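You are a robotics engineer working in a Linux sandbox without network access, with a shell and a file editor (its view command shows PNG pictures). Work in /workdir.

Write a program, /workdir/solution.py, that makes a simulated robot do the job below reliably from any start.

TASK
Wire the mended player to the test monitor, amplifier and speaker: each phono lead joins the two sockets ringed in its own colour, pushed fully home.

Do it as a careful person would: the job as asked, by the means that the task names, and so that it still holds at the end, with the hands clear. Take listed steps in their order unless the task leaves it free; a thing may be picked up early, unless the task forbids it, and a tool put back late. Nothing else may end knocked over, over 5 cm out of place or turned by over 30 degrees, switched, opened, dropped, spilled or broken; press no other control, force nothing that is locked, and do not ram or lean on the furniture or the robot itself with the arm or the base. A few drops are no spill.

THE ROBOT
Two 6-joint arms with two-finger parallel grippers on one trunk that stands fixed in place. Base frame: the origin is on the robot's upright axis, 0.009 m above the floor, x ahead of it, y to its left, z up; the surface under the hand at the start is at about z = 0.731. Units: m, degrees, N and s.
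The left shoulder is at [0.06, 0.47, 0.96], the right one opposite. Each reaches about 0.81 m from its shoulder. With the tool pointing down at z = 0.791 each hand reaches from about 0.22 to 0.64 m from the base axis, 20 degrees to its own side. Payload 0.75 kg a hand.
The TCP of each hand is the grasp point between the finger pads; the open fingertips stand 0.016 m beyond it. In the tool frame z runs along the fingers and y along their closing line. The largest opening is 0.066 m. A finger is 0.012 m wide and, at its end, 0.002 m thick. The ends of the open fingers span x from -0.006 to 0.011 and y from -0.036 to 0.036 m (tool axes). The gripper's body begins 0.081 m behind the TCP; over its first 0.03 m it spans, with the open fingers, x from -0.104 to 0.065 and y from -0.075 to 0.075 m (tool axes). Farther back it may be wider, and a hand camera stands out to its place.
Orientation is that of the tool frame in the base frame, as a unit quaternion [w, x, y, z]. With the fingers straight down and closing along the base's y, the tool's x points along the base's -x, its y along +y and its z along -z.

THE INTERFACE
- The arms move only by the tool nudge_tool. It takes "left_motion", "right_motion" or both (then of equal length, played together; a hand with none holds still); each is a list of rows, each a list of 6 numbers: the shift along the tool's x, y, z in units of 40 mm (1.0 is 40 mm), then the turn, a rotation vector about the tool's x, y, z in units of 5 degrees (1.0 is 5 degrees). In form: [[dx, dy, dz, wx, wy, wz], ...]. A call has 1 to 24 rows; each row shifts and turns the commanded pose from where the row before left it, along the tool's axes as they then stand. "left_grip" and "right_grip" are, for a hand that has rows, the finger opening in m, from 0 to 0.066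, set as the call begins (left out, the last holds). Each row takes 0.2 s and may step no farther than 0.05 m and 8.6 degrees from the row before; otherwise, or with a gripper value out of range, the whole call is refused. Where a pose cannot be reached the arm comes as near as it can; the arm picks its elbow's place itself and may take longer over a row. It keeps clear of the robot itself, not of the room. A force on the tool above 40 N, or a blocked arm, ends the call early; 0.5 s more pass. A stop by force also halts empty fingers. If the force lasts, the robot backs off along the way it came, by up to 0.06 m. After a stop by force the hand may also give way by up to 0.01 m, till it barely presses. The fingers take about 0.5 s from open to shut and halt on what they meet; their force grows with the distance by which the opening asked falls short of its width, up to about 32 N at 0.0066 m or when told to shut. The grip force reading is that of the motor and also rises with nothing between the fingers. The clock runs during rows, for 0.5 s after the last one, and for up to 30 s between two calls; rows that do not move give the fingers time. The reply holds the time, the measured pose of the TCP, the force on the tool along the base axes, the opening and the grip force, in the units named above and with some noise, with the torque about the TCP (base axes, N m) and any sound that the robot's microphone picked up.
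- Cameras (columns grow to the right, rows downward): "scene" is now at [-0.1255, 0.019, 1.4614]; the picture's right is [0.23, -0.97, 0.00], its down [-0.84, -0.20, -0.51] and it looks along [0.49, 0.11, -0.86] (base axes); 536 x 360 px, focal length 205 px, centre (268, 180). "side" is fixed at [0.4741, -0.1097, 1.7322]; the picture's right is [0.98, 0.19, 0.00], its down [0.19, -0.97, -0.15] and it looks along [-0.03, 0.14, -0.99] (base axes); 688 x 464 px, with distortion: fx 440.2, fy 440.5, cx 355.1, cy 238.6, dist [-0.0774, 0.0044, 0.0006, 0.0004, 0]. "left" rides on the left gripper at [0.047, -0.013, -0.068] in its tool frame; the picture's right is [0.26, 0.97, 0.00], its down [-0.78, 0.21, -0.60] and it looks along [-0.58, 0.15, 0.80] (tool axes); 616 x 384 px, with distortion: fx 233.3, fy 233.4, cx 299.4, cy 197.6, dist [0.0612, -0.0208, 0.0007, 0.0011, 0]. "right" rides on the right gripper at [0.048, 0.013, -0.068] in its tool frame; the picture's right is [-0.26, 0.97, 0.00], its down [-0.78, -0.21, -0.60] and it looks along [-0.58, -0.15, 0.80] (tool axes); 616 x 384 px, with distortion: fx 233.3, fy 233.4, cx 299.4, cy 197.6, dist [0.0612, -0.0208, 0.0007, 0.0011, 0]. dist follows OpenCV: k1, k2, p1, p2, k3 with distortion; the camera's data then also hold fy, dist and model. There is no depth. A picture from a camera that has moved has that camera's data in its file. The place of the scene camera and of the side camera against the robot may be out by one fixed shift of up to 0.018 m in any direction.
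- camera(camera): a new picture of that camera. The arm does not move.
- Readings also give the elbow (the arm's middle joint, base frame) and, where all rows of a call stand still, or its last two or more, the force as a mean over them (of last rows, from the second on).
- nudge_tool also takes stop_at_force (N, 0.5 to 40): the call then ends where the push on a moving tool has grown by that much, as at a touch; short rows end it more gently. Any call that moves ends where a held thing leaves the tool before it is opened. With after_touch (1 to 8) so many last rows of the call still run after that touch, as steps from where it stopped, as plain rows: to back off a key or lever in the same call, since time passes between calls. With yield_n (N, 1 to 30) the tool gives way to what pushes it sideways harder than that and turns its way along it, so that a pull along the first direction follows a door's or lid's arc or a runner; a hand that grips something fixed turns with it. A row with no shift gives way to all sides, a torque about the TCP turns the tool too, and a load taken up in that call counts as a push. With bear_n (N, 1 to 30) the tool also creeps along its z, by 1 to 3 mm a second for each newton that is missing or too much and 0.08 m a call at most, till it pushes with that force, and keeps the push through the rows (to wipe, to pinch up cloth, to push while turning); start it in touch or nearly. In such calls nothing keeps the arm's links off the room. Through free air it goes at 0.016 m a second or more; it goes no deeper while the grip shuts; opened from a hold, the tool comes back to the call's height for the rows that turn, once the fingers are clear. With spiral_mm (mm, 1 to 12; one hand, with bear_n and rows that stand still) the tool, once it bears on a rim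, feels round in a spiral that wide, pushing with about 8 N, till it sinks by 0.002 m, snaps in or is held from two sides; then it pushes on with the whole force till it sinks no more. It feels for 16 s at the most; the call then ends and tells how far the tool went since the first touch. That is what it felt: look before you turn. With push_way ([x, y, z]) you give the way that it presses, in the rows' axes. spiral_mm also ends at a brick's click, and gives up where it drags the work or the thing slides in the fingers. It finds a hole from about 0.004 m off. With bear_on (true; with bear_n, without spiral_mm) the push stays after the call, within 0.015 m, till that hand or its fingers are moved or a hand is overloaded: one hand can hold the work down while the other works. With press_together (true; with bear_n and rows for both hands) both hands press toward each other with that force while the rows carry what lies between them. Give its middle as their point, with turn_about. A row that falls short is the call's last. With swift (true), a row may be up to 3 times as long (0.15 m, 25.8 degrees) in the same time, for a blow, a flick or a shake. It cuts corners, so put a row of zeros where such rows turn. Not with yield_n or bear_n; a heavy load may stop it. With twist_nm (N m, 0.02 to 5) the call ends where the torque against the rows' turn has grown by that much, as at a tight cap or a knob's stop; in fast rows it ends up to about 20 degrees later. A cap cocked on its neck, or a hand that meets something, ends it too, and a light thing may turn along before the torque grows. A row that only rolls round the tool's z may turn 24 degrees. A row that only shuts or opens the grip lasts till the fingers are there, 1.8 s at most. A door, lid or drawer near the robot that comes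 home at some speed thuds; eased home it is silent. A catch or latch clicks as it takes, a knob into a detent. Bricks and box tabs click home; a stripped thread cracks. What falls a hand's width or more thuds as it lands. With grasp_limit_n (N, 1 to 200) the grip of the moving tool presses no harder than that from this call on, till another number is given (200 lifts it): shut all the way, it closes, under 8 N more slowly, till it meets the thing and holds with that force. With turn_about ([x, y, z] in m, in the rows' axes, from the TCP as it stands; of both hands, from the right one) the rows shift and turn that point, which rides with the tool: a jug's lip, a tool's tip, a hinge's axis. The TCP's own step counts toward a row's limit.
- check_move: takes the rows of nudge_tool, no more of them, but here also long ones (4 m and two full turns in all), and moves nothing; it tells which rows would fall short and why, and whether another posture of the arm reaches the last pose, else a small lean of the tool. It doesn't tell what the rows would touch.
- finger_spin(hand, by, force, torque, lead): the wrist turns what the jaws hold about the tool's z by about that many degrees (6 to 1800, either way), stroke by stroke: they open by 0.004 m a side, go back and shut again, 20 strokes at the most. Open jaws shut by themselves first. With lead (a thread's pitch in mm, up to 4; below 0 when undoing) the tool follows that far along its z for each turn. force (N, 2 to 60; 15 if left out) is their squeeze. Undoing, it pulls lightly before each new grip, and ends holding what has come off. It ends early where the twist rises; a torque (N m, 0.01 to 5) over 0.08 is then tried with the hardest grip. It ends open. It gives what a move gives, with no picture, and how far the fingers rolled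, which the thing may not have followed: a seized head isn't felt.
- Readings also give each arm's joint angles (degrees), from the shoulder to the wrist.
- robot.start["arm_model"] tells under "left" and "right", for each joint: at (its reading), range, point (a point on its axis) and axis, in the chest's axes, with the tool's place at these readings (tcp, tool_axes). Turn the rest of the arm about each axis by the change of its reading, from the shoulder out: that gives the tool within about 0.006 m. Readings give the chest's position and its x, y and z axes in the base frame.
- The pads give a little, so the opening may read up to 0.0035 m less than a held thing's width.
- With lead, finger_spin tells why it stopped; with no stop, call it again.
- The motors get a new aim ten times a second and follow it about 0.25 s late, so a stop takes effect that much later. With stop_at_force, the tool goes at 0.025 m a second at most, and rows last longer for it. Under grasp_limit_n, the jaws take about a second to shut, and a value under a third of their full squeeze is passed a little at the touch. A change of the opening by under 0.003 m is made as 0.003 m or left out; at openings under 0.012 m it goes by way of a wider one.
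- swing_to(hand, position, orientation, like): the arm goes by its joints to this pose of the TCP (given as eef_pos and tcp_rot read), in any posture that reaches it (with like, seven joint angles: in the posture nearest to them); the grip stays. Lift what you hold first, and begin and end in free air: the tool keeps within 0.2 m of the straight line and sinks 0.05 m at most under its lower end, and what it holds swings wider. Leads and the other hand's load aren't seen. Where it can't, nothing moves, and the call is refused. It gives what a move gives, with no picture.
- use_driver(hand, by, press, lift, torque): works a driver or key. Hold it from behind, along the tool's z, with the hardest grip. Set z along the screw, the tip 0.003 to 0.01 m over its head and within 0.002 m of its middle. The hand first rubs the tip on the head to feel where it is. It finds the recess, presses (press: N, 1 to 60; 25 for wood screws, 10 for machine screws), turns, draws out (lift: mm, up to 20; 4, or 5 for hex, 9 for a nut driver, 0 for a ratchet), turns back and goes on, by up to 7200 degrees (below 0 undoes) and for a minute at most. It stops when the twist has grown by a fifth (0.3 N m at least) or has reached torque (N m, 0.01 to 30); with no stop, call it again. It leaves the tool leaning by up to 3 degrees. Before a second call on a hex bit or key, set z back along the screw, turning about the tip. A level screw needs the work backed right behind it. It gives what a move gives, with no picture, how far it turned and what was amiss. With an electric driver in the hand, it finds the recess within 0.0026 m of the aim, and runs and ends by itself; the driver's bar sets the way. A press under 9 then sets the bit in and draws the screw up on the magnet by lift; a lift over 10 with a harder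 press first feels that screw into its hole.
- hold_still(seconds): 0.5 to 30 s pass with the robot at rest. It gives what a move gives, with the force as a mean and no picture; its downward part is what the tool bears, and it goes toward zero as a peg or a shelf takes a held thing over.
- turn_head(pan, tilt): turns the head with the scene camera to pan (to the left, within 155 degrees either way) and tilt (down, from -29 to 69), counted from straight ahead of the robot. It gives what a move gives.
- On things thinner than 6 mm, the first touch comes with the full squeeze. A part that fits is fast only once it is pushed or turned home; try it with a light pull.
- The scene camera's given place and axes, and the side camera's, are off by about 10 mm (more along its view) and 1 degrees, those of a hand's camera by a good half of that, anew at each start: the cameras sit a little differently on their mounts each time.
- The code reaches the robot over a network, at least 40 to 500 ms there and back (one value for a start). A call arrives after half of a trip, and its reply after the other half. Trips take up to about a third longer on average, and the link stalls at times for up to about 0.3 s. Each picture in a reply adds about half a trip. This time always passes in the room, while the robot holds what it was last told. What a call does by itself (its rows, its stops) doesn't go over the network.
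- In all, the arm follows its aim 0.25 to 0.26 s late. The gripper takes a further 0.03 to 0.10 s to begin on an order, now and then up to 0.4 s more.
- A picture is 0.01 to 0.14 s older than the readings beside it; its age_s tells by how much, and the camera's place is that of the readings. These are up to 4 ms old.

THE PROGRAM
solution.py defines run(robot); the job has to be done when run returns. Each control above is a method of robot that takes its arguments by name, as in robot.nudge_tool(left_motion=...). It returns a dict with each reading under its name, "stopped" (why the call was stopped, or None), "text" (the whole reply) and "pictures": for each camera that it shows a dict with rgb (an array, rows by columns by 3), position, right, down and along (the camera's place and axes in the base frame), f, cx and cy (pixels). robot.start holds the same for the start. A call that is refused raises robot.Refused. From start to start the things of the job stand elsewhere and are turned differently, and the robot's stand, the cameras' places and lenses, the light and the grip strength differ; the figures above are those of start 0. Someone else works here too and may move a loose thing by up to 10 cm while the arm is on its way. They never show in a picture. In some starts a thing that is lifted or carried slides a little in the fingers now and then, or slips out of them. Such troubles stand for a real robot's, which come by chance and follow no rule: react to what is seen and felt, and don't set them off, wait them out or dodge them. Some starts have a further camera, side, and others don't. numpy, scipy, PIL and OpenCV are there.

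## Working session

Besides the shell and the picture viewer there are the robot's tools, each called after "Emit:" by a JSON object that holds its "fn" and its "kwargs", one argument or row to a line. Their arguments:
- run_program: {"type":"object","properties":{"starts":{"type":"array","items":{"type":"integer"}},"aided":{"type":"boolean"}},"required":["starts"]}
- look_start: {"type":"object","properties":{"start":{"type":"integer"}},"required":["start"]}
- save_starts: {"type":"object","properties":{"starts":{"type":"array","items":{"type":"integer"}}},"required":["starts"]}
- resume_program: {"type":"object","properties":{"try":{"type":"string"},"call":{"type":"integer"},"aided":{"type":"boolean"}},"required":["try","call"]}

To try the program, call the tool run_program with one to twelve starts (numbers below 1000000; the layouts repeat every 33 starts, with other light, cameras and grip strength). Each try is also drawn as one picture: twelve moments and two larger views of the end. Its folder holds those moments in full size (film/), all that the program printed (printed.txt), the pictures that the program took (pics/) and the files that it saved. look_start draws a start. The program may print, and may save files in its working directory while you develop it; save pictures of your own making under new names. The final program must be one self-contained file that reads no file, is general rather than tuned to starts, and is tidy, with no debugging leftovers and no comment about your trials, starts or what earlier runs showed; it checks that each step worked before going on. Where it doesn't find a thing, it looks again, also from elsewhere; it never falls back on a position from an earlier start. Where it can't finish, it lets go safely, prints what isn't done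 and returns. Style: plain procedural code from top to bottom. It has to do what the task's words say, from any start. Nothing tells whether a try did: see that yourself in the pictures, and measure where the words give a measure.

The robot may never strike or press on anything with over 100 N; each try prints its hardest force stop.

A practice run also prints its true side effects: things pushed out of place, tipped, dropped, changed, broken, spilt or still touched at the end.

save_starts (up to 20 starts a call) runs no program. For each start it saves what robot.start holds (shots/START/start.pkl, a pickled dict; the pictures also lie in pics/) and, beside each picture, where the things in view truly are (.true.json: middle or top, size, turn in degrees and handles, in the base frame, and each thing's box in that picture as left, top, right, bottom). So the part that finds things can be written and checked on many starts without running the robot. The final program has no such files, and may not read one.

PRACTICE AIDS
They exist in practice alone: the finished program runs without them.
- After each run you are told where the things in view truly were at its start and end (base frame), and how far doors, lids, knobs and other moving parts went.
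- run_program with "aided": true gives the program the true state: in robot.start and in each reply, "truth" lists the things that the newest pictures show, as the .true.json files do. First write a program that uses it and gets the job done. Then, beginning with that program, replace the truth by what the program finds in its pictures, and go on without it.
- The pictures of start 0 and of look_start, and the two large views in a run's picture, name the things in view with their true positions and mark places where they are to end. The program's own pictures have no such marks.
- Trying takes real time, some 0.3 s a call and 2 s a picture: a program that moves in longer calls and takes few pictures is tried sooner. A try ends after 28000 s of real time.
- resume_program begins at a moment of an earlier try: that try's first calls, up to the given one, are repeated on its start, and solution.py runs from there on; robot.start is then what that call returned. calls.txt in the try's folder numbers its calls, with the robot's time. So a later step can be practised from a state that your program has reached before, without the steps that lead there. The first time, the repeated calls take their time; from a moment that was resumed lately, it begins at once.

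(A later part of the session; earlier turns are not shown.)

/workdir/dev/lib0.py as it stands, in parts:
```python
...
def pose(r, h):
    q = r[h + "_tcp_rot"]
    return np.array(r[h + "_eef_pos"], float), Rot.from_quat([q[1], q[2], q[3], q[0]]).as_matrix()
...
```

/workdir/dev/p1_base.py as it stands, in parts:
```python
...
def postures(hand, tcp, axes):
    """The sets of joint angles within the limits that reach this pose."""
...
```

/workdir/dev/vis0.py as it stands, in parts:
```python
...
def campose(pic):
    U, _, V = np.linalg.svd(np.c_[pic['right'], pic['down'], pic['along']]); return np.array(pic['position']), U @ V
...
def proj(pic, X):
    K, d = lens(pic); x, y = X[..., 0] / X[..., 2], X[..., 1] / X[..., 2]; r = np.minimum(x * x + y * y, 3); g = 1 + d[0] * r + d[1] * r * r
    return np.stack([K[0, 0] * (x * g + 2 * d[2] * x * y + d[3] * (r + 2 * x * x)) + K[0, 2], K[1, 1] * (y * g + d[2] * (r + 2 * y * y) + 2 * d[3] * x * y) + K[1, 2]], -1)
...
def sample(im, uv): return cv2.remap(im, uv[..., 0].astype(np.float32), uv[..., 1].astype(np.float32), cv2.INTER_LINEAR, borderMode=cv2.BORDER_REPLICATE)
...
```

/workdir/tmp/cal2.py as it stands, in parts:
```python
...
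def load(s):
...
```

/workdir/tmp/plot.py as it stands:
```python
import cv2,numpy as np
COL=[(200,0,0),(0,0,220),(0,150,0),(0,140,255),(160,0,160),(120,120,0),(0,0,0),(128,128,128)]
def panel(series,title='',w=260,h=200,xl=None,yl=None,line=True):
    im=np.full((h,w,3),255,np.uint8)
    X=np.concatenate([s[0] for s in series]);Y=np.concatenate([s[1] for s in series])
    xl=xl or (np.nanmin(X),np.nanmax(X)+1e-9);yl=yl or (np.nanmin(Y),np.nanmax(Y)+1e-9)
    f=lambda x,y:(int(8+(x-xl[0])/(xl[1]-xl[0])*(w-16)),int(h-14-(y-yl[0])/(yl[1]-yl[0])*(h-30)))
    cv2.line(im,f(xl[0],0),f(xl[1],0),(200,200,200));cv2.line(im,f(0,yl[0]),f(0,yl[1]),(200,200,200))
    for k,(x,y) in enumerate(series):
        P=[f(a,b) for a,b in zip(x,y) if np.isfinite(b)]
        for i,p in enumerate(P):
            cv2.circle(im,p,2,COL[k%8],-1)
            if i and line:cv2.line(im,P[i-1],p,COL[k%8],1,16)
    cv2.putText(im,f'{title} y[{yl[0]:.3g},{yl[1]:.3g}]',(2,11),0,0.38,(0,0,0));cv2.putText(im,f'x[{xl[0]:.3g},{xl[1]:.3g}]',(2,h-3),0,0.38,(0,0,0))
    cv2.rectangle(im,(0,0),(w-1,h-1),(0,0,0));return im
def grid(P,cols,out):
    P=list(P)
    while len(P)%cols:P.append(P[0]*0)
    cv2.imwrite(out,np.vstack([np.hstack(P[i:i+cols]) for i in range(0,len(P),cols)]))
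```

```bash
cd /workdir; cut -c1-200 runs/006_start10/printed.txt | head -24
```

```text
all   0 [-0.6 -0.1  0.2] [0.6 0.3 1.1] [ 0.   0.1 -1.4] [ 0.2 -0.1 -0. ] [0.5 0.2 1. ] [-0.4 -0.9  0.3] [-1.4  1.  -1.5]
wrist 0 [1.9 0.2 2.4] [-1.5 -0.7 -1.7] [-1.6  1.5 -2.6] [1.5 0.5 0. ] [1.6 0.5 0. ] [ 2.  -1.9  1.6] [-0.   0.7 -0.3]
all   1 [ 1.3 -1.   0.7] [ 0.2  1.1 -1. ] [-0.5 -2.1  1.4] [-0.6  1.8 -2.6] [ 1.6 -0.8  5.1] [-0.7  0.7 -2.2] [ 1.2 -0.7  0.4]
wrist 1 [-1.  -0.1 -1.7] [0.2 0.7 0.5] [ 0.8 -0.5  1.3] [-0.4 -1.   0.7] [-1.5 -0.1 -0.1] [-1.6  0.  -0.1] [-1.5  0.4 -0. ]
all   0 [-0.8  0.7 -0.3] [-0.3  0.1  0.4] [ 0.5 -1.4 -0.4] [-0.8  0.7 -1.3] [ 0.6 -0.1  1.1] [ 1.6 -0.7  2. ] [-2.   0.1 -1.4]
wrist 0 [ 0.7  2.  -1.2] [ 1.1 -1.   2.3] [-1.3  0.8 -1.6] [-0.3  0.7 -1.4] [ 1.   0.4 -0.8] [ 1.9  0.9 -1.3] [ 2.5  0.7 -0.9]
all   1 [ 1.4 -3.5  3.4] [-0.6 -0.7  1.3] [-0.1 -0.1  0.1] [-0.1 -0.1  0.1] [-0.1  0.3 -1.8] [ 0.1  1.3 -0.3] [ 1.3 -1.3  2. ]
wrist 1 [-0.6  0.7 -0.8] [-0.2 -0.5  0.5] [ 0.3  0.2 -1. ] [ 1.5  0.1 -0.4] [ 1.6 -0.  -0.3] [ 2.3  0.6 -0.3] [3.4 0.1 0.5]
all   0 [-0.4 -0.4 -0. ] [-0.6  1.  -2. ] [ 1.1 -1.1  2. ] [0.1 0.9 0.2] [-0.4 -1.2  0.8] [-1.7  0.4 -1.4] [ 0.1 -0.1  0.2]
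wrist 0 [1.  0.1 1.7] [0.  2.4 0.1] [-0.1 -1.4  1.1] [-0.7 -1.4 -0.6] [-0.2 -0.5 -0.1] [ 0.1 -0.6  0.1] [-0.3  1.3  0.3]
all   1 [-0.9 -0.4 -2.1] [ 1.5 -0.   2. ] [1.  0.5 0.9] [-0.5 -0.1 -1.6] [-1.3  2.1 -2.1] [ 0.9 -1.   1.9] [-1.1 -0.1 -1. ]
wrist 1 [ 0.1 -0.8  1.9] [-0.2 -1.6  0.8] [-0.3  1.6 -1.7] [2.1 0.5 0.2] [ 1.4  0.5 -0.8] [ 1.3  0.6 -0.9] [ 1.6  0.5 -0.6]
all   0 [0.6 0.5 0.3] [ 0.2 -0.1  0.4] [-1.2 -0.3 -1. ] [ 1.1 -0.5  0.7] [ 0.7  1.  -0. ] [-1.9 -1.5 -0.4] [ 0.9 -1.2  1.6]
wrist 0 [-2.5  0.8 -3.4] [1.6 0.2 0.8] [-0.3  0.4 -0.1] [-0.8  0.2 -0.3] [-0.8  0.2 -0.3] [-0.8  0.3 -0.3] [-0.6  0.1  0.1]
all   1 [-0.1 -1.  -1.9] [0.7 0.2 2.9] [-0.7  0.2 -1.3] [ 0.9 -1.2  1.1] [-1.1  0.7 -0.6] [0.3 0.2 0.5] [0.5 0.5 0.1]
wrist 1 [ 0.4 -0.   0.4] [-0.2  0.5  0. ] [-0.7  0.7 -0.3] [-0.4 -1.1  0.4] [-1.7 -0.7 -1.1] [0.7 0.1 0.8] [-0.7  1.1 -0.8]
all   0 [-0.2 -1.1 -1.6] [-0.8 -1.3 -0.4] [ 0.2  1.1 -0. ] [ 0.3 -1.3  1. ] [1.3 0.2 1.1] [-0.8  1.8 -2.8] [ 0.6 -1.   2.3]
wrist 0 [0.7 2.3 0.7] [-0.9 -0.4 -0.1] [-0.5 -1.  -1.2] [ 1.7  1.1 -0.6] [3.4 0.1 1.4] [ 0.9  0.  -0.9] [ 1.9  0.4 -0.4]
all   1 [-1.6 -0.7  1.3] [-0.2 -0.1 -0.9] [ 1.3 -0.6  2.5] [-2.   1.7 -3.5] [ 1.3 -1.4  2.4] [-2.2 -0.4 -2.2] [2.5 0.8 3.1]
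wrist 1 [-2.  -0.9 -1.9] [ 1.  -1.4  1.9] [-1.5  2.2 -2.3] [-0.5  1.1 -1.1] [ 1.6 -0.2  0.9] [-0.7  0.8 -1.4] [ 1.2  0.5 -0.4]
all   0 [ 1.8 -3.1  3. ] [-1.4 -0.2 -0.3] [ 0.1 -0.1 -1. ] [ 2.3 -1.2  2.2] [-2.2  2.3 -2.3] [ 0.2 -0.7  1. ] [ 0.6  0.6 -0.3]
wrist 0 [-1.5 -0.6 -1.7] [ 0.2  0.5 -0.3] [0.1 0.  1.7] [-2.  -1.1  0.1] [-2.3  0.8  0.6] [-2.9 -0.2  0.4] [-2.9 -0.4  0.4]
all   1 [ 2.6 -0.4  2. ] [-0.9  0.1 -0.2] [-0.5 -0.3 -0.7] [ 0.7  0.3 -0.2] [0.4 1.4 0.3] [ 0.7 -1.4  1.2] [-3.1  0.8 -4.5]
wrist 1 [2.8 3.  2.4] [-1.1 -0.6 -1.5] [ 1.4 -1.2  1.9] [0.6 1.5 0.5] [-0.7 -0.6  0.6] [-0.7 -0.6  0.6] [-0.6 -0.5  0.8]
```

```bash
cd /workdir; cat > tmp/fr2.py <<'E'
exec(open('dev/p1_base.py').read());exec(open('tmp/plot.py').read());import pickle
L=pickle.load(open('runs/006_start10/log.pkl','rb'))[:56]
C=np.degrees([a['aim']+a['preload'] for a in L]);M=np.degrees([a['joints'] for a in L]);M2=np.degrees([min(postures('left',a['tcp'],a['axes']),key=lambda q:abs(q[3]-a['joints'][3])) for a in L])
t=np.arange(len(L))
grid([panel([(t,C[:,j]),(t,M[:,j]),(t,M2[:,j])],f'j{j}',w=800,h=330) for j in range(6)],2,'tmp/a.png')
E
python3 tmp/fr2.py
```

```text
(no output)
```

View /workdir/tmp/a.png

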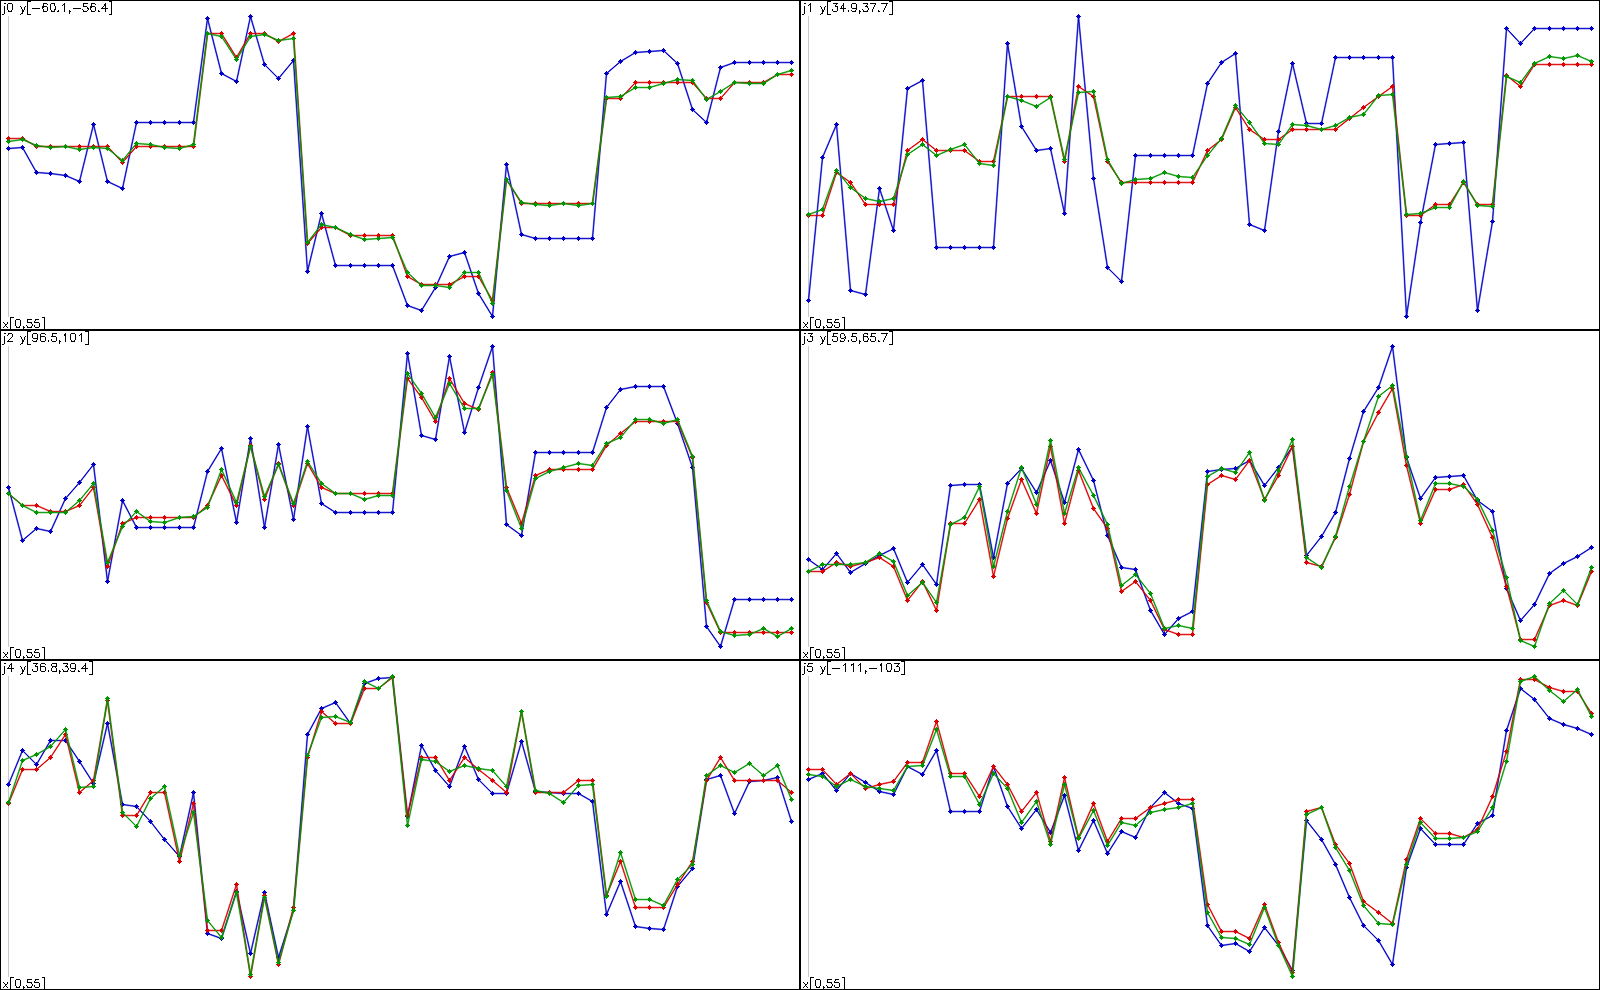

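```bash
cd /workdir
cat > tmp/col.py <<'E'
import pickle,json,cv2,numpy as np
np.set_printoptions(precision=2,suppress=True,linewidth=200)
S={}
for s in range(33):
    st=pickle.load(open(f'shots/{s}/start.pkl','rb'))
    for c in('left','right'):
        im=cv2.GaussianBlur(st['pictures'][c]['rgb'].astype(np.float32),(0,0),.7)
        m=(im[...,1]>1.15*im[...,0])&(im[...,1]>0.95*im[...,2])&(im[...,1]>45);mat=np.median(im[m],0)
        S.setdefault('mat',[]).append(np.r_[mat,mat/mat[1]])
        px=im[cv2.erode(m.astype(np.uint8),np.ones((7,7)))>0][::50];S.setdefault('matpx',[]).extend(np.c_[px/mat[1],px/px.max(1)[:,None]])
        for t in json.load(open(f'shots/{s}/pics/000_{c}.true.json'))['things']:
            if 'plug' in t['name'] and 'box' in t:
                b=t['box'];u,v=(b[0]+b[2])//2,(b[1]+b[3])//2
                if 3<u<612 and 3<v<105: S.setdefault(t['name'],[]).append(np.r_[im[v,u]/mat[1],im[v,u]/im[v,u].max()])
for k,v in S.items():print(k,len(v));print(np.percentile(v,[0,3,50,97,100],axis=0))
E
python3 tmp/col.py
```

```text
mat 66
[[ 58.84  79.33  56.94   0.65   1.     0.7 ]
 [ 64.59  88.49  67.54   0.67   1.     0.72]
 [ 90.37 127.22  99.65   0.72   1.     0.78]
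 [122.66 163.87 131.56   0.76   1.     0.84]
 [123.79 170.69 140.53   0.79   1.     0.86]]
matpx 112122
[[0.22 0.3  0.21 0.61 1.   0.47]
 [0.52 0.73 0.55 0.66 1.   0.69]
 [0.73 1.02 0.8  0.72 1.   0.79]
 [0.88 1.19 0.99 0.79 1.   0.87]
 [1.04 1.34 1.17 0.87 1.   0.93]]
yellow phono plug 76
[[1.54 1.45 0.26 1.   0.77 0.12]
 [1.59 1.47 0.28 1.   0.78 0.14]
 [1.86 1.59 0.51 1.   0.85 0.27]
 [2.16 1.83 0.83 1.   0.98 0.48]
 [2.33 1.86 1.45 1.   0.99 0.9 ]]
red phono plug 54
[[1.27 0.37 0.26 1.   0.25 0.17]
 [1.43 0.4  0.27 1.   0.25 0.17]
 [1.65 0.56 0.48 1.   0.34 0.29]
 [1.94 0.72 0.64 1.   0.4  0.37]
 [2.05 0.79 0.72 1.   0.41 0.38]]
blue phono plug 66
[[0.42 0.73 1.23 0.3  0.53 1.  ]
 [0.44 0.75 1.28 0.31 0.54 1.  ]
 [0.58 0.89 1.49 0.38 0.59 1.  ]
 [0.77 1.06 1.69 0.48 0.65 1.  ]
 [0.93 1.17 1.76 0.55 0.69 1.  ]]
white phono plug 41
[[1.55 1.55 1.36 0.96 0.91 0.78]
 [1.7  1.6  1.44 1.   0.92 0.8 ]
 [1.9  1.86 1.76 1.   0.96 0.88]
 [2.44 2.27 1.97 1.   1.   1.  ]
 [2.5  2.34 2.04 1.   1.   1.  ]]
```

```bash
cd /workdir; cat > tmp/grip.py <<'E'
exec(open('dev/lib0.py').read());exec(open('dev/vis0.py').read());exec(open('tmp/plot.py').read())
L=[]
for s,cam,h,ax in [(15,'side','left',0),(19,'side','left',0),(6,'scene','left',1)]:
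    st=pickle.load(open(f'shots/{s}/start.pkl','rb'));pic=st['pictures'][cam];c,R=campose(pic);p,A=pose(st,h)
    u,v=np.meshgrid(np.arange(-130,130,.5)/1000,np.arange(-240,40,.5)/1000)
    P=p+u[...,None]*A[:,ax]+v[...,None]*A[:,2]
    im=(255*(sample(pic['rgb'],proj(pic,(P-c)@R))[...,::-1]/255.)**.55).astype(np.uint8).copy()
    for k in range(-120,130,20):
        for j in range(-220,40,20):cv2.circle(im,(2*(k+130),2*(j+240)),2 if k%100==0 or j%100==0 else 1,(0,0,255),-1)
    L.append(im);print(A.T@(c-p))
grid(L,3,'tmp/a.png')
E
python3 tmp/grip.py
```

```text
[ 0.2807  0.5594 -0.0552]
[ 0.0428  0.5811 -0.0039]
[ 0.4082 -0.0353 -0.4062]
```

View /workdir/tmp/a.png

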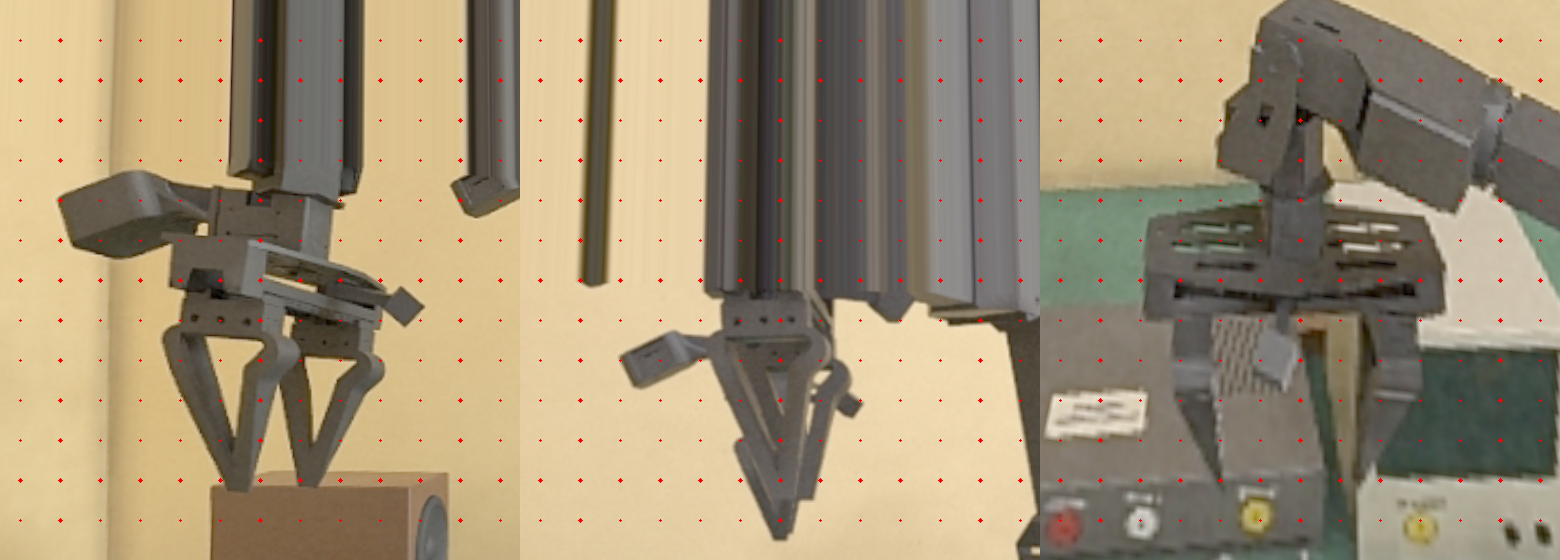

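```bash
cd /workdir && ls . dev tmp runs && cat dev/p1_base.py
```

```text
.:
dev
pics
runs
shots
solution.py
start0
tmp

dev:
e1.py
e2.py
e3.py
lib0.py
p1_base.py
vis0.py

runs:
003_start0
004_start0
004_start10
004_start19
004_start29
005_start0
005_start10
005_start19
006_start10

tmp:
B0.pkl
B10.pkl
B19.pkl
C0.pkl
C10.pkl
C19.pkl
V0.pkl
V10.pkl
V19.pkl
a.png
b.png
cal.py
cal2.py
cal3.py
cal4.py
cal5.py
cal6.py
col.py
fing.py
fr.py
fr2.py
fz.py
grip.py
mont.py
ov.py
plot.py
scene0.png
scene1.png
scene2.png
side0.png
side1.png
side2.png
"""Plug four phono leads into the sockets ringed in their own colours."""
import itertools

import cv2
import numpy as np
from scipy.optimize import least_squares
from scipy.spatial.transform import Rotation

HANDS = ("left", "right")
SIDE = {"left": 1, "right": -1}
UP = np.array([0.0, 0.0, 1.0])

# The arms. Joint angles are in radians and counted the same way on both sides.
SHOULDER = {hand: np.array([0.06, 0.47 * SIDE[hand], 0.96]) for hand in HANDS}
UPPER_ARM, FOREARM, WRIST_TO_TCP = 0.30585, 0.300, 0.19974
CRANK = np.arctan2(0.05955, 0.300)
JOINT_MIN = np.radians([-170, -100, 22, -168, -100, -168])
JOINT_MAX = np.radians([170, 67, 160, 168, 120, 168])
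STICTION = np.radians([0.30, 0.68, 0.50, 0.10, 0.12, 0.10])

# What is known about each arm: command, last reading and calibration.
ARM = {hand: {} for hand in HANDS}


# ---------------------------------------------------------------- geometry

def about(axis, angle):
    """Rotation matrix (or a stack of them) about the x, y or z axis."""
    i, j = {"x": (1, 2), "y": (2, 0), "z": (0, 1)}[axis]
    matrix = np.zeros(np.shape(angle) + (3, 3)) + np.eye(3)
    matrix[..., i, i] = matrix[..., j, j] = np.cos(angle)
    matrix[..., j, i] = np.sin(angle)
    matrix[..., i, j] = -np.sin(angle)
    return matrix


def from_rotvec(vector):
    return Rotation.from_rotvec(vector).as_matrix()


def to_rotvec(matrix):
    return Rotation.from_matrix(matrix).as_rotvec()


def length(vector):
    return np.linalg.norm(vector, axis=-1)


def unit(vector):
    return vector / length(vector)[..., None]


def wrap(angle):
    return (angle + np.pi) % (2 * np.pi) - np.pi


def direction(heading, rise=0.0):
    return np.array([np.cos(heading) * np.cos(rise), np.sin(heading) * np.cos(rise), np.sin(rise)])


def tool_axes(heading, lean, roll=0.0):
    """Fingers pointing down, leaned toward the heading and rolled about it (both in degrees)."""
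    return about("z", heading) @ about("x", np.radians(roll)) @ about("y", np.pi - np.radians(lean))


# -------------------------------------------------------------- kinematics

def chain(hand, joints):
    """Elbow, wrist, TCP and tool axes for one set of joint angles or a stack of them."""
    q = np.moveaxis(joints, -1, 0)
    waist = about("z", q[0])
    forearm = waist @ about("y", q[1] + q[2])
    axes = forearm @ about("z", q[3]) @ about("y", q[4]) @ about("z", q[5])
    elbow = SHOULDER[hand] + UPPER_ARM * (waist @ about("y", q[1] + CRANK))[..., 2]
    wrist = elbow + FOREARM * forearm[..., 2]
    return elbow, wrist, wrist + WRIST_TO_TCP * axes[..., 2], axes


def forward(hand, joints):
    return chain(hand, joints)[2:]


def jacobian(hand, joints):
    tcp, axes = forward(hand, joints + 1e-5 * np.eye(7, 6))
    return np.c_[tcp[:6] - tcp[6], to_rotvec(axes[:6] @ axes[6].T)].T / 1e-5


def joint_step(hand, joints, shift, turn):
    """The small joint motion for this shift of the TCP; the turn gives way at a straight wrist."""
    weights = np.array([1, 1, 1, 0.05, 0.05, 0.05])
    weighted = jacobian(hand, joints) * weights[:, None]
    damping = np.diag([1e-6, 1e-6, 1e-6, 4e-5, 1e-6, 1e-6])
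    return np.linalg.solve(weighted.T @ weighted + damping, weighted.T @ (np.r_[shift, turn] * weights))


def postures(hand, tcp, axes):
    """The sets of joint angles within the limits that reach this pose."""
    wrist = tcp - WRIST_TO_TCP * axes[:, 2] - SHOULDER[hand]
    span = length(wrist)
    if not 0.1 < span < UPPER_ARM + FOREARM:
        return []
    at_shoulder = np.arccos((UPPER_ARM ** 2 + span ** 2 - FOREARM ** 2) / (2 * UPPER_ARM * span))
    at_elbow = np.arccos((UPPER_ARM ** 2 + FOREARM ** 2 - span ** 2) / (2 * UPPER_ARM * FOREARM))
    waist = np.arctan2(wrist[1], wrist[0])
    shoulder = np.arccos(wrist[2] / span) - at_shoulder - CRANK
    elbow = np.pi - at_elbow + CRANK
    rest = (about("z", waist) @ about("y", shoulder + elbow)).T @ axes
    roll, twist = np.arctan2(rest[1, 2], rest[0, 2]), np.arctan2(rest[2, 1], -rest[2, 0])
    bend = np.arccos(np.clip(rest[2, 2], -1, 1))
    both = wrap(np.array([[waist, shoulder, elbow, roll, bend, twist],
                          [waist, shoulder, elbow, roll + np.pi, -bend, twist + np.pi]]))
    return [q for q in both if np.all((q > JOINT_MIN) & (q < JOINT_MAX))]


def corrected(hand, offsets, shift, joints, tcp, axes):
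    """The true pose behind a reading, given the arm's joint offsets and the shift of its base."""
    read_tcp, read_axes = forward(hand, joints)
    true_tcp, true_axes = forward(hand, joints + offsets)
    return tcp + true_tcp - read_tcp + shift, true_axes @ np.swapaxes(read_axes, -1, -2) @ axes


def tool_pose(hand):
    arm = ARM[hand]
    return corrected(hand, arm["offsets"], arm["shift"], arm["joints"], arm["tcp"], arm["axes"])


def true_joints(hand):
    return ARM[hand]["joints"] + ARM[hand]["offsets"]


# ------------------------------------------------------------------ motion

def take_reading(hand, reply):
    ARM[hand].update(
        tcp=np.array(reply[hand + "_eef_pos"]),
        axes=Rotation.from_quat(np.roll(reply[hand + "_tcp_rot"], -1)).as_matrix(),
        joints=np.radians(np.delete(reply[hand + "_joint angles"], 2)) * np.where([1, 0, 0, 1, 0, 1], -SIDE[hand], 1),
        force=np.array(reply[hand + "_force"]),
        opening=reply[hand + "_gripper_width"])


def restart_command(hand):
    """Take the command to be where the arm stands, as at the start and after a call cut short."""
    arm = ARM[hand]
    arm.update(command=(arm["tcp"], arm["axes"]), aim=arm["joints"], preload=np.zeros(6))


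def drive(robot, hand, aims, grip=None, pause=0):
    """Run the motors through these angles, leading each joint by its stiction. False if cut short."""
    arm = ARM[hand]
    rows = []
    for aim in aims:
        arm["preload"] = np.clip(arm["preload"] + 8 * (aim - arm["aim"]), -STICTION, STICTION)
        (old_tcp, old_axes), (tcp, axes) = arm["command"], forward(hand, aim + arm["preload"])
        turn = to_rotvec(old_axes.T @ axes)
        parts = 1 + int(max(length(tcp - old_tcp) / 0.045, length(turn) / 0.145))
        for part in range(parts):
            shift = (tcp - old_tcp) @ old_axes @ from_rotvec(turn * part / parts)
            rows.append((np.r_[shift / 0.04, np.degrees(turn) / 5] / parts).tolist())
        arm.update(command=(tcp, axes), aim=aim)
    rows += [[0.0] * 6] * pause
    fingers = {} if grip is None else {hand + "_grip": grip}
    for first in range(0, len(rows), 24):
        reply = robot.nudge_tool(**{hand + "_motion": rows[first:first + 24]}, **fingers)
        take_reading(hand, reply)
        if reply["stopped"] or "out of reach" in reply["text"]:
            restart_command(hand)
            return False
    return True
```

```bash
cd /workdir && cat dev/vis0.py && cat dev/e3.py && cat tmp/cal6.py && cat tmp/fing.py
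```

```text
from scipy.optimize import least_squares
from scipy import ndimage
def lens(pic): return np.array([[pic['f'], 0, pic['cx']], [0, pic.get('fy', pic['f']), pic['cy']], [0, 0, 1.0]]), np.array(pic.get('dist', np.zeros(5)), float)
def campose(pic):
    U, _, V = np.linalg.svd(np.c_[pic['right'], pic['down'], pic['along']]); return np.array(pic['position']), U @ V
def undist(pic, uv): return cv2.undistortPointsIter(np.asarray(uv, float).reshape(-1, 1, 2), *lens(pic), None, None, (3, 20, 1e-6)).reshape(-1, 2)
def proj(pic, X):
    K, d = lens(pic); x, y = X[..., 0] / X[..., 2], X[..., 1] / X[..., 2]; r = np.minimum(x * x + y * y, 3); g = 1 + d[0] * r + d[1] * r * r
    return np.stack([K[0, 0] * (x * g + 2 * d[2] * x * y + d[3] * (r + 2 * x * x)) + K[0, 2], K[1, 1] * (y * g + d[2] * (r + 2 * y * y) + 2 * d[3] * x * y) + K[1, 2]], -1)
def scores(rgb):
    R, G, B = np.moveaxis(cv2.GaussianBlur(rgb.astype(np.float32), (0, 0), 0.7), -1, 0)
    return {'yellow': np.minimum(R, G) - 1.5 * B, 'red': R - 1.6 * np.maximum(G, B), 'blue': B - 0.5 * R - 0.7 * G, 'white': np.minimum(np.minimum(R, G), B)}
def sample(im, uv): return cv2.remap(im, uv[..., 0].astype(np.float32), uv[..., 1].astype(np.float32), cv2.INTER_LINEAR, borderMode=cv2.BORDER_REPLICATE)
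def discs(pic):
    out = []
    for col, S in scores(pic['rgb']).items():
        seen = []
        for th in ([200, 160, 130, 100, 75, 55] if col == 'white' else [70, 45, 28, 15]):
            for c in cv2.findContours((S > th).astype(np.uint8), cv2.RETR_LIST, cv2.CHAIN_APPROX_NONE)[0]:
                if len(c) < 20 or cv2.contourArea(c, True) > -30: continue
                e = cv2.fitEllipse(c)
                if min(e[1]) < 6 or max(e[1]) > 150 or abs(cv2.contourArea(c) / (np.pi * e[1][0] * e[1][1] / 4) - 1) > 0.05 or any(np.hypot(*(np.array(e[0]) - s)) < 5 for s in seen): continue
                t = np.linspace(0, 2 * np.pi, 48, endpoint=False)
                A = rz(np.radians(e[2]))[:2, :2] * np.array(e[1]) / 2
                ray = np.c_[np.cos(t), np.sin(t)] @ A.T
                n = np.c_[np.cos(t), np.sin(t)] @ np.linalg.inv(A); n /= np.linalg.norm(n, axis=1)[:, None]
                s = np.arange(-3, 3.01, 0.25)
                prof = sample(S, e[0] + ray[:, None] + n[:, None] * s[:, None])
                g = np.maximum(-np.diff(prof, axis=1), 0); g = np.maximum(g - 0.4 * g.max(1)[:, None], 1e-9)
                pts = e[0] + ray + n * ((g @ (s[1:] - 0.125)) / g.sum(1))[:, None]
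                e = cv2.fitEllipse(pts.astype(np.float32)); A = rz(np.radians(e[2]))[:2, :2] * np.array(e[1]) / 2
                res = (np.linalg.norm((pts - e[0]) @ np.linalg.inv(A).T, axis=1) - 1) * np.sum((pts - e[0]) * n, 1)
                ring = sample(S, (e[0] + 0.6 * ray)[None])[0]; mid = sample(S, np.array([[e[0]]]))[0, 0]
                if np.std(res) < 0.13 + 0.003 * max(e[1]) and mid < 0.9 * np.percentile(ring, 30):
                    seen.append(np.array(e[0])); out.append(dict(col=col, uv=np.array(e[0]), pts=pts, size=e[1], res=np.std(res), dip=mid / np.median(ring)))
    return out
import pickle
np.set_printoptions(precision=2, suppress=True, linewidth=200)
def run(robot):
    rng = np.random.default_rng(0)
    for h in HANDS:
        take_reading(h, robot.start); restart_command(h); ARM[h].update(offsets=np.zeros(6), shift=np.zeros(3))
    h = 'left'; arm = ARM[h]; log = []
    for p, R in [(np.array([0.42, 0.10, 0.80]), tool_axes(0, 40)), (np.array([0.42, 0.28, 0.80]), tool_axes(-0.3, 42))]:
        q = min(postures(h, p, R), key=lambda q: abs(q[3]))
        drive(robot, h, np.linspace(arm['aim'], q, 20))
        for k in range(12):
            t = p + rng.normal(size=3) * 0.006
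            E = []
            for it in range(7):
                a, A = tool_pose(h)
                dq = joint_step(h, arm['joints'], t - a, to_rotvec(R @ A.T) * (it < 2))
                if k % 2 and it >= 3:
                    J = jacobian(h, arm['joints']); W = np.diag([0.2, 1, 1, .03, .03, .03]) @ J[:, 3:]
                    dq = np.r_[0, 0, 0, np.linalg.solve(W.T @ W + 1e-5 * np.eye(3), W.T @ np.r_[(t - a) * [0.2, 1, 1], 0, 0, 0])]
                drive(robot, h, [arm['aim'] + dq], pause=2 * (k // 2 % 2))
                log.append(dict(arm))
                E.append((tool_pose(h)[0] - t) * 1000)
            print('wrist' if k % 2 else 'all  ', k // 2 % 2, *np.round(E, 1))
    pickle.dump(log, open('log.pkl', 'wb'))
    print(' ' * 3000)
src=open('tmp/cal3.py').read();exec(src[:src.index('for s in')])
def frames(h,q):
    A=rz(q[0]);U=A@ry(q[1]+CRANK);B=A@ry(q[1]+q[2]);C=B@rz(q[3]);D=C@ry(q[4]);E=D@rz(q[5])
    e=SH[h]+U[:,2]*UPPER;w=e+B[:,2]*FORE;p=w+E[:,2]*HAND
    return [(np.eye(3),SH[h]),(A,SH[h]),(U,SH[h]),(B,e),(C,w-0.1*B[:,2]),(D,w),(E,w+0.105*E[:,2])],p
for s in [0,10,19]:
    T,V,X0,Y=load(s)
    W=V
    hi=np.array([v['h']=='right' for v in W])*1;J=np.array([v['J'] for v in W]);G=np.array([v['g'] for v in W]);P=np.array([v['p'] for v in W]);RT=np.array([v['Rt'] for v in W]);Q=np.array([v['q'] for v in W]);CQ=np.array([v['cq'] for v in W])
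    M0=np.array([MOUNT[v['h']][0] for v in W]);M1=np.array([MOUNT[v['h']][1] for v in W])
    FR=[frames(v['h'],v['q']) for v in W]
    ROT=np.array([np.hstack([np.r_[np.cross(R.T,p-o).T,R] for R,o in F]) for F,p in FR]);TRA=np.array([np.hstack([np.r_[R,R*0] for R,o in F]) for F,p in FR])
    vi=np.array([i for i,v in enumerate(W) for o in v['O']]);ki=np.array([o[0] for v in W for o in v['O']]);RY=np.array([o[1] for v in W for o in v['O']])
    wt=np.where(vi<34,1,0.5)
    sn=lambda k:np.concatenate([J*np.sin(k*Q)[:,None],J*np.cos(k*Q)[:,None]],2)*0.005
    B=dict(rot=ROT*0.005,tra=TRA*0.002,grav=J*G[:,None]*0.01,s1=sn(1),s2=sn(2),s3=sn(3))
    for model in ['rot','tra','rot tra','rot tra grav','s1','s2','s3','rot tra grav s1 s2']:
        BB=np.concatenate([J*0.03]+[B[m] for m in model.split()],2)
        def cams(x):
            a=x[34:].reshape(2,-1)[hi];d=np.einsum('nij,nj->ni',BB,a[:,6:])
            Rt=rv(d[:,3:])@RT
            return P+d[:,:3]+np.einsum('nij,nj->ni',Rt,M0+a[:,:3]*0.005),Rt@rv(a[:,3:6]*0.01)@M1
        def f(x,pt=False):
            X=x[:24].reshape(8,3);c,R=cams(x)
            r=dres2(c[vi],R[vi],X[ki],x[24+ki],x[32],RY,x[33])
            return np.r_[(r*wt[:,None]).ravel(),x[34:],((X-X0)[:,0]*np.cos(Y)+(X-X0)[:,1]*np.sin(Y))[1:7]/0.0003,np.diff(X[:,2])/0.0001,(x[24:32]-Y)/0.05,(x[32]-0.0115)/0.001,x[33]]
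        xb=pickle.load(open(f'tmp/B{s}.pkl','rb'))[0];a=xb[34:].reshape(2,24);x=np.r_[xb[:34],np.c_[a[:,:3]/0.005,a[:,3:6]/0.01,a[:,6:12]/0.03,np.zeros((2,BB.shape[2]-6))].ravel()];x,r=gn(f,x,4)
        n=16*(vi<34).sum()
        print(s,model,'rms %.3f %.3f rad %.2f b %.2f h %.1f'%(np.sqrt(np.mean(r[:n]**2)),2*np.sqrt(np.mean(r[n:16*len(vi)]**2)),x[32]*1000,x[33],1000*(x[2]-X0[0,2]+0.04)))
src=open('tmp/cal3.py').read();exec(src[:src.index('for s in')])
def edges(sh,w):
    a=np.array([-0.0035,sh[0],0.016]);b=np.array([-0.0035+sh[1],sh[0],0.016])
    E=[]
    for sg in(-1,1):
        for p,d,t in((a,np.array([-sh[2],sh[3],-1]),np.linspace(0.035,0.002,14)),(a,(b-a),np.linspace(0.15,0.85,8)),(b+[0,sh[6],0],np.array([sh[4],sh[5],-1]),np.linspace(0.002,0.022,12))):
            P=p+t[:,None]*d+[0,w/2,0];D=np.tile(d/np.linalg.norm(d)*np.sign(t[1]-t[0])*sg,(len(t),1));E.append(np.c_[P,D]*[1,sg,1,1,sg,1])
    return np.vstack(E)
def pr(o,m,P):
    M=MOUNT[o['h']];return proj(o['pic'],(P-M[0]-m[...,:3])@(rv(m[3:])@M[1] if m.shape[-1]==6 else M[1]))
def nrm(o,m,E):
    t=pr(o,m,E[:,:3]+E[:,3:]*1e-4)-pr(o,m,E[:,:3]);t/=np.linalg.norm(t,axis=1)[:,None];return np.c_[t[:,1],-t[:,0]]
O=[];m0=[]
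for s in [0,10,19]:
    log=pickle.load(open(f'runs/005_start{s}/log.pkl','rb'));P=[]
    for l in log:
        if l[0]=='hold':last=l[2]
        if l[0]=='pic':P.append(dict(h=l[1],pic=l[2]['pictures'][l[1]],w=last[l[1]+'_gripper_width'],k=len(m0)+(l[1]=='right')))
    O+=P[20:26];m0+=list(pickle.load(open(f'tmp/C{s}.pkl','rb'))[0][34:].reshape(2,30)[:,:6])
m0=np.array(m0);print([o['w'] for o in O])
sh=np.array([0,0.012,0.25,0,0.25,0.5,0.002]);m=m0.copy();m[:,3:]=0
for o in O:
    o['g']=cv2.GaussianBlur(o['pic']['rgb'][:,:,1].astype(np.float32),(0,0),0.8)
for it,rng in enumerate([25,20,12,8,5,3,3]):
    for o in O:
        E=edges(sh,o['w']);uv=pr(o,m[o['k']],E[:,:3]);n=nrm(o,m[o['k']],E);s=np.arange(-rng,rng+.01,.25)
        g=np.maximum(np.diff(np.minimum(sample(o['g'],uv[:,None]+n[:,None]*s[:,None]),np.median(o['g'][:150])),axis=1),0);k=g.argmax(1);g=np.maximum(g-0.4*g.max(1)[:,None],1e-9)*(abs(np.arange(g.shape[1])-k[:,None])<10)
        o['t']=uv+n*(g@(s[1:]-.125)/g.sum(1))[:,None];o['n']=n
    def f(x):
        M=x[7:].reshape(6,6)
        return np.concatenate([((pr(o,M[o['k']],edges(x[:7],o['w'])[:,:3])-o['t'])*o['n']).sum(1) for o in O]+[M[:,3:].ravel()/0.01,[x[0]/0.002,(x[1]-0.012)/0.001,(x[6]-0.002)/0.001]])
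    r=least_squares(f,np.r_[sh,m.ravel()],loss='cauchy',f_scale=rng/6,x_scale='jac');sh=r.x[:7];m=r.x[7:].reshape(6,6)
    print(np.median(abs(r.fun)),sh*[1e3,1e3,100,100,100,100,1e3])
for a,b in zip(m,m0):print(a[:3]*1000,np.degrees(a[3:]),b[:3]*1000,np.degrees(b[3:]))
L=[]
for o in O[::3]:
    im=cv2.resize(o['pic']['rgb'][:,:,::-1],None,fx=2,fy=2)
    for p in pr(o,m[o['k']],edges(sh,o['w'])[:,:3]):cv2.circle(im,tuple(np.round(p*2+.5).astype(int)),1,(0,0,255),-1)
    L.append(im[200:600,350:900])
grid(L,3,'tmp/a.png')
```

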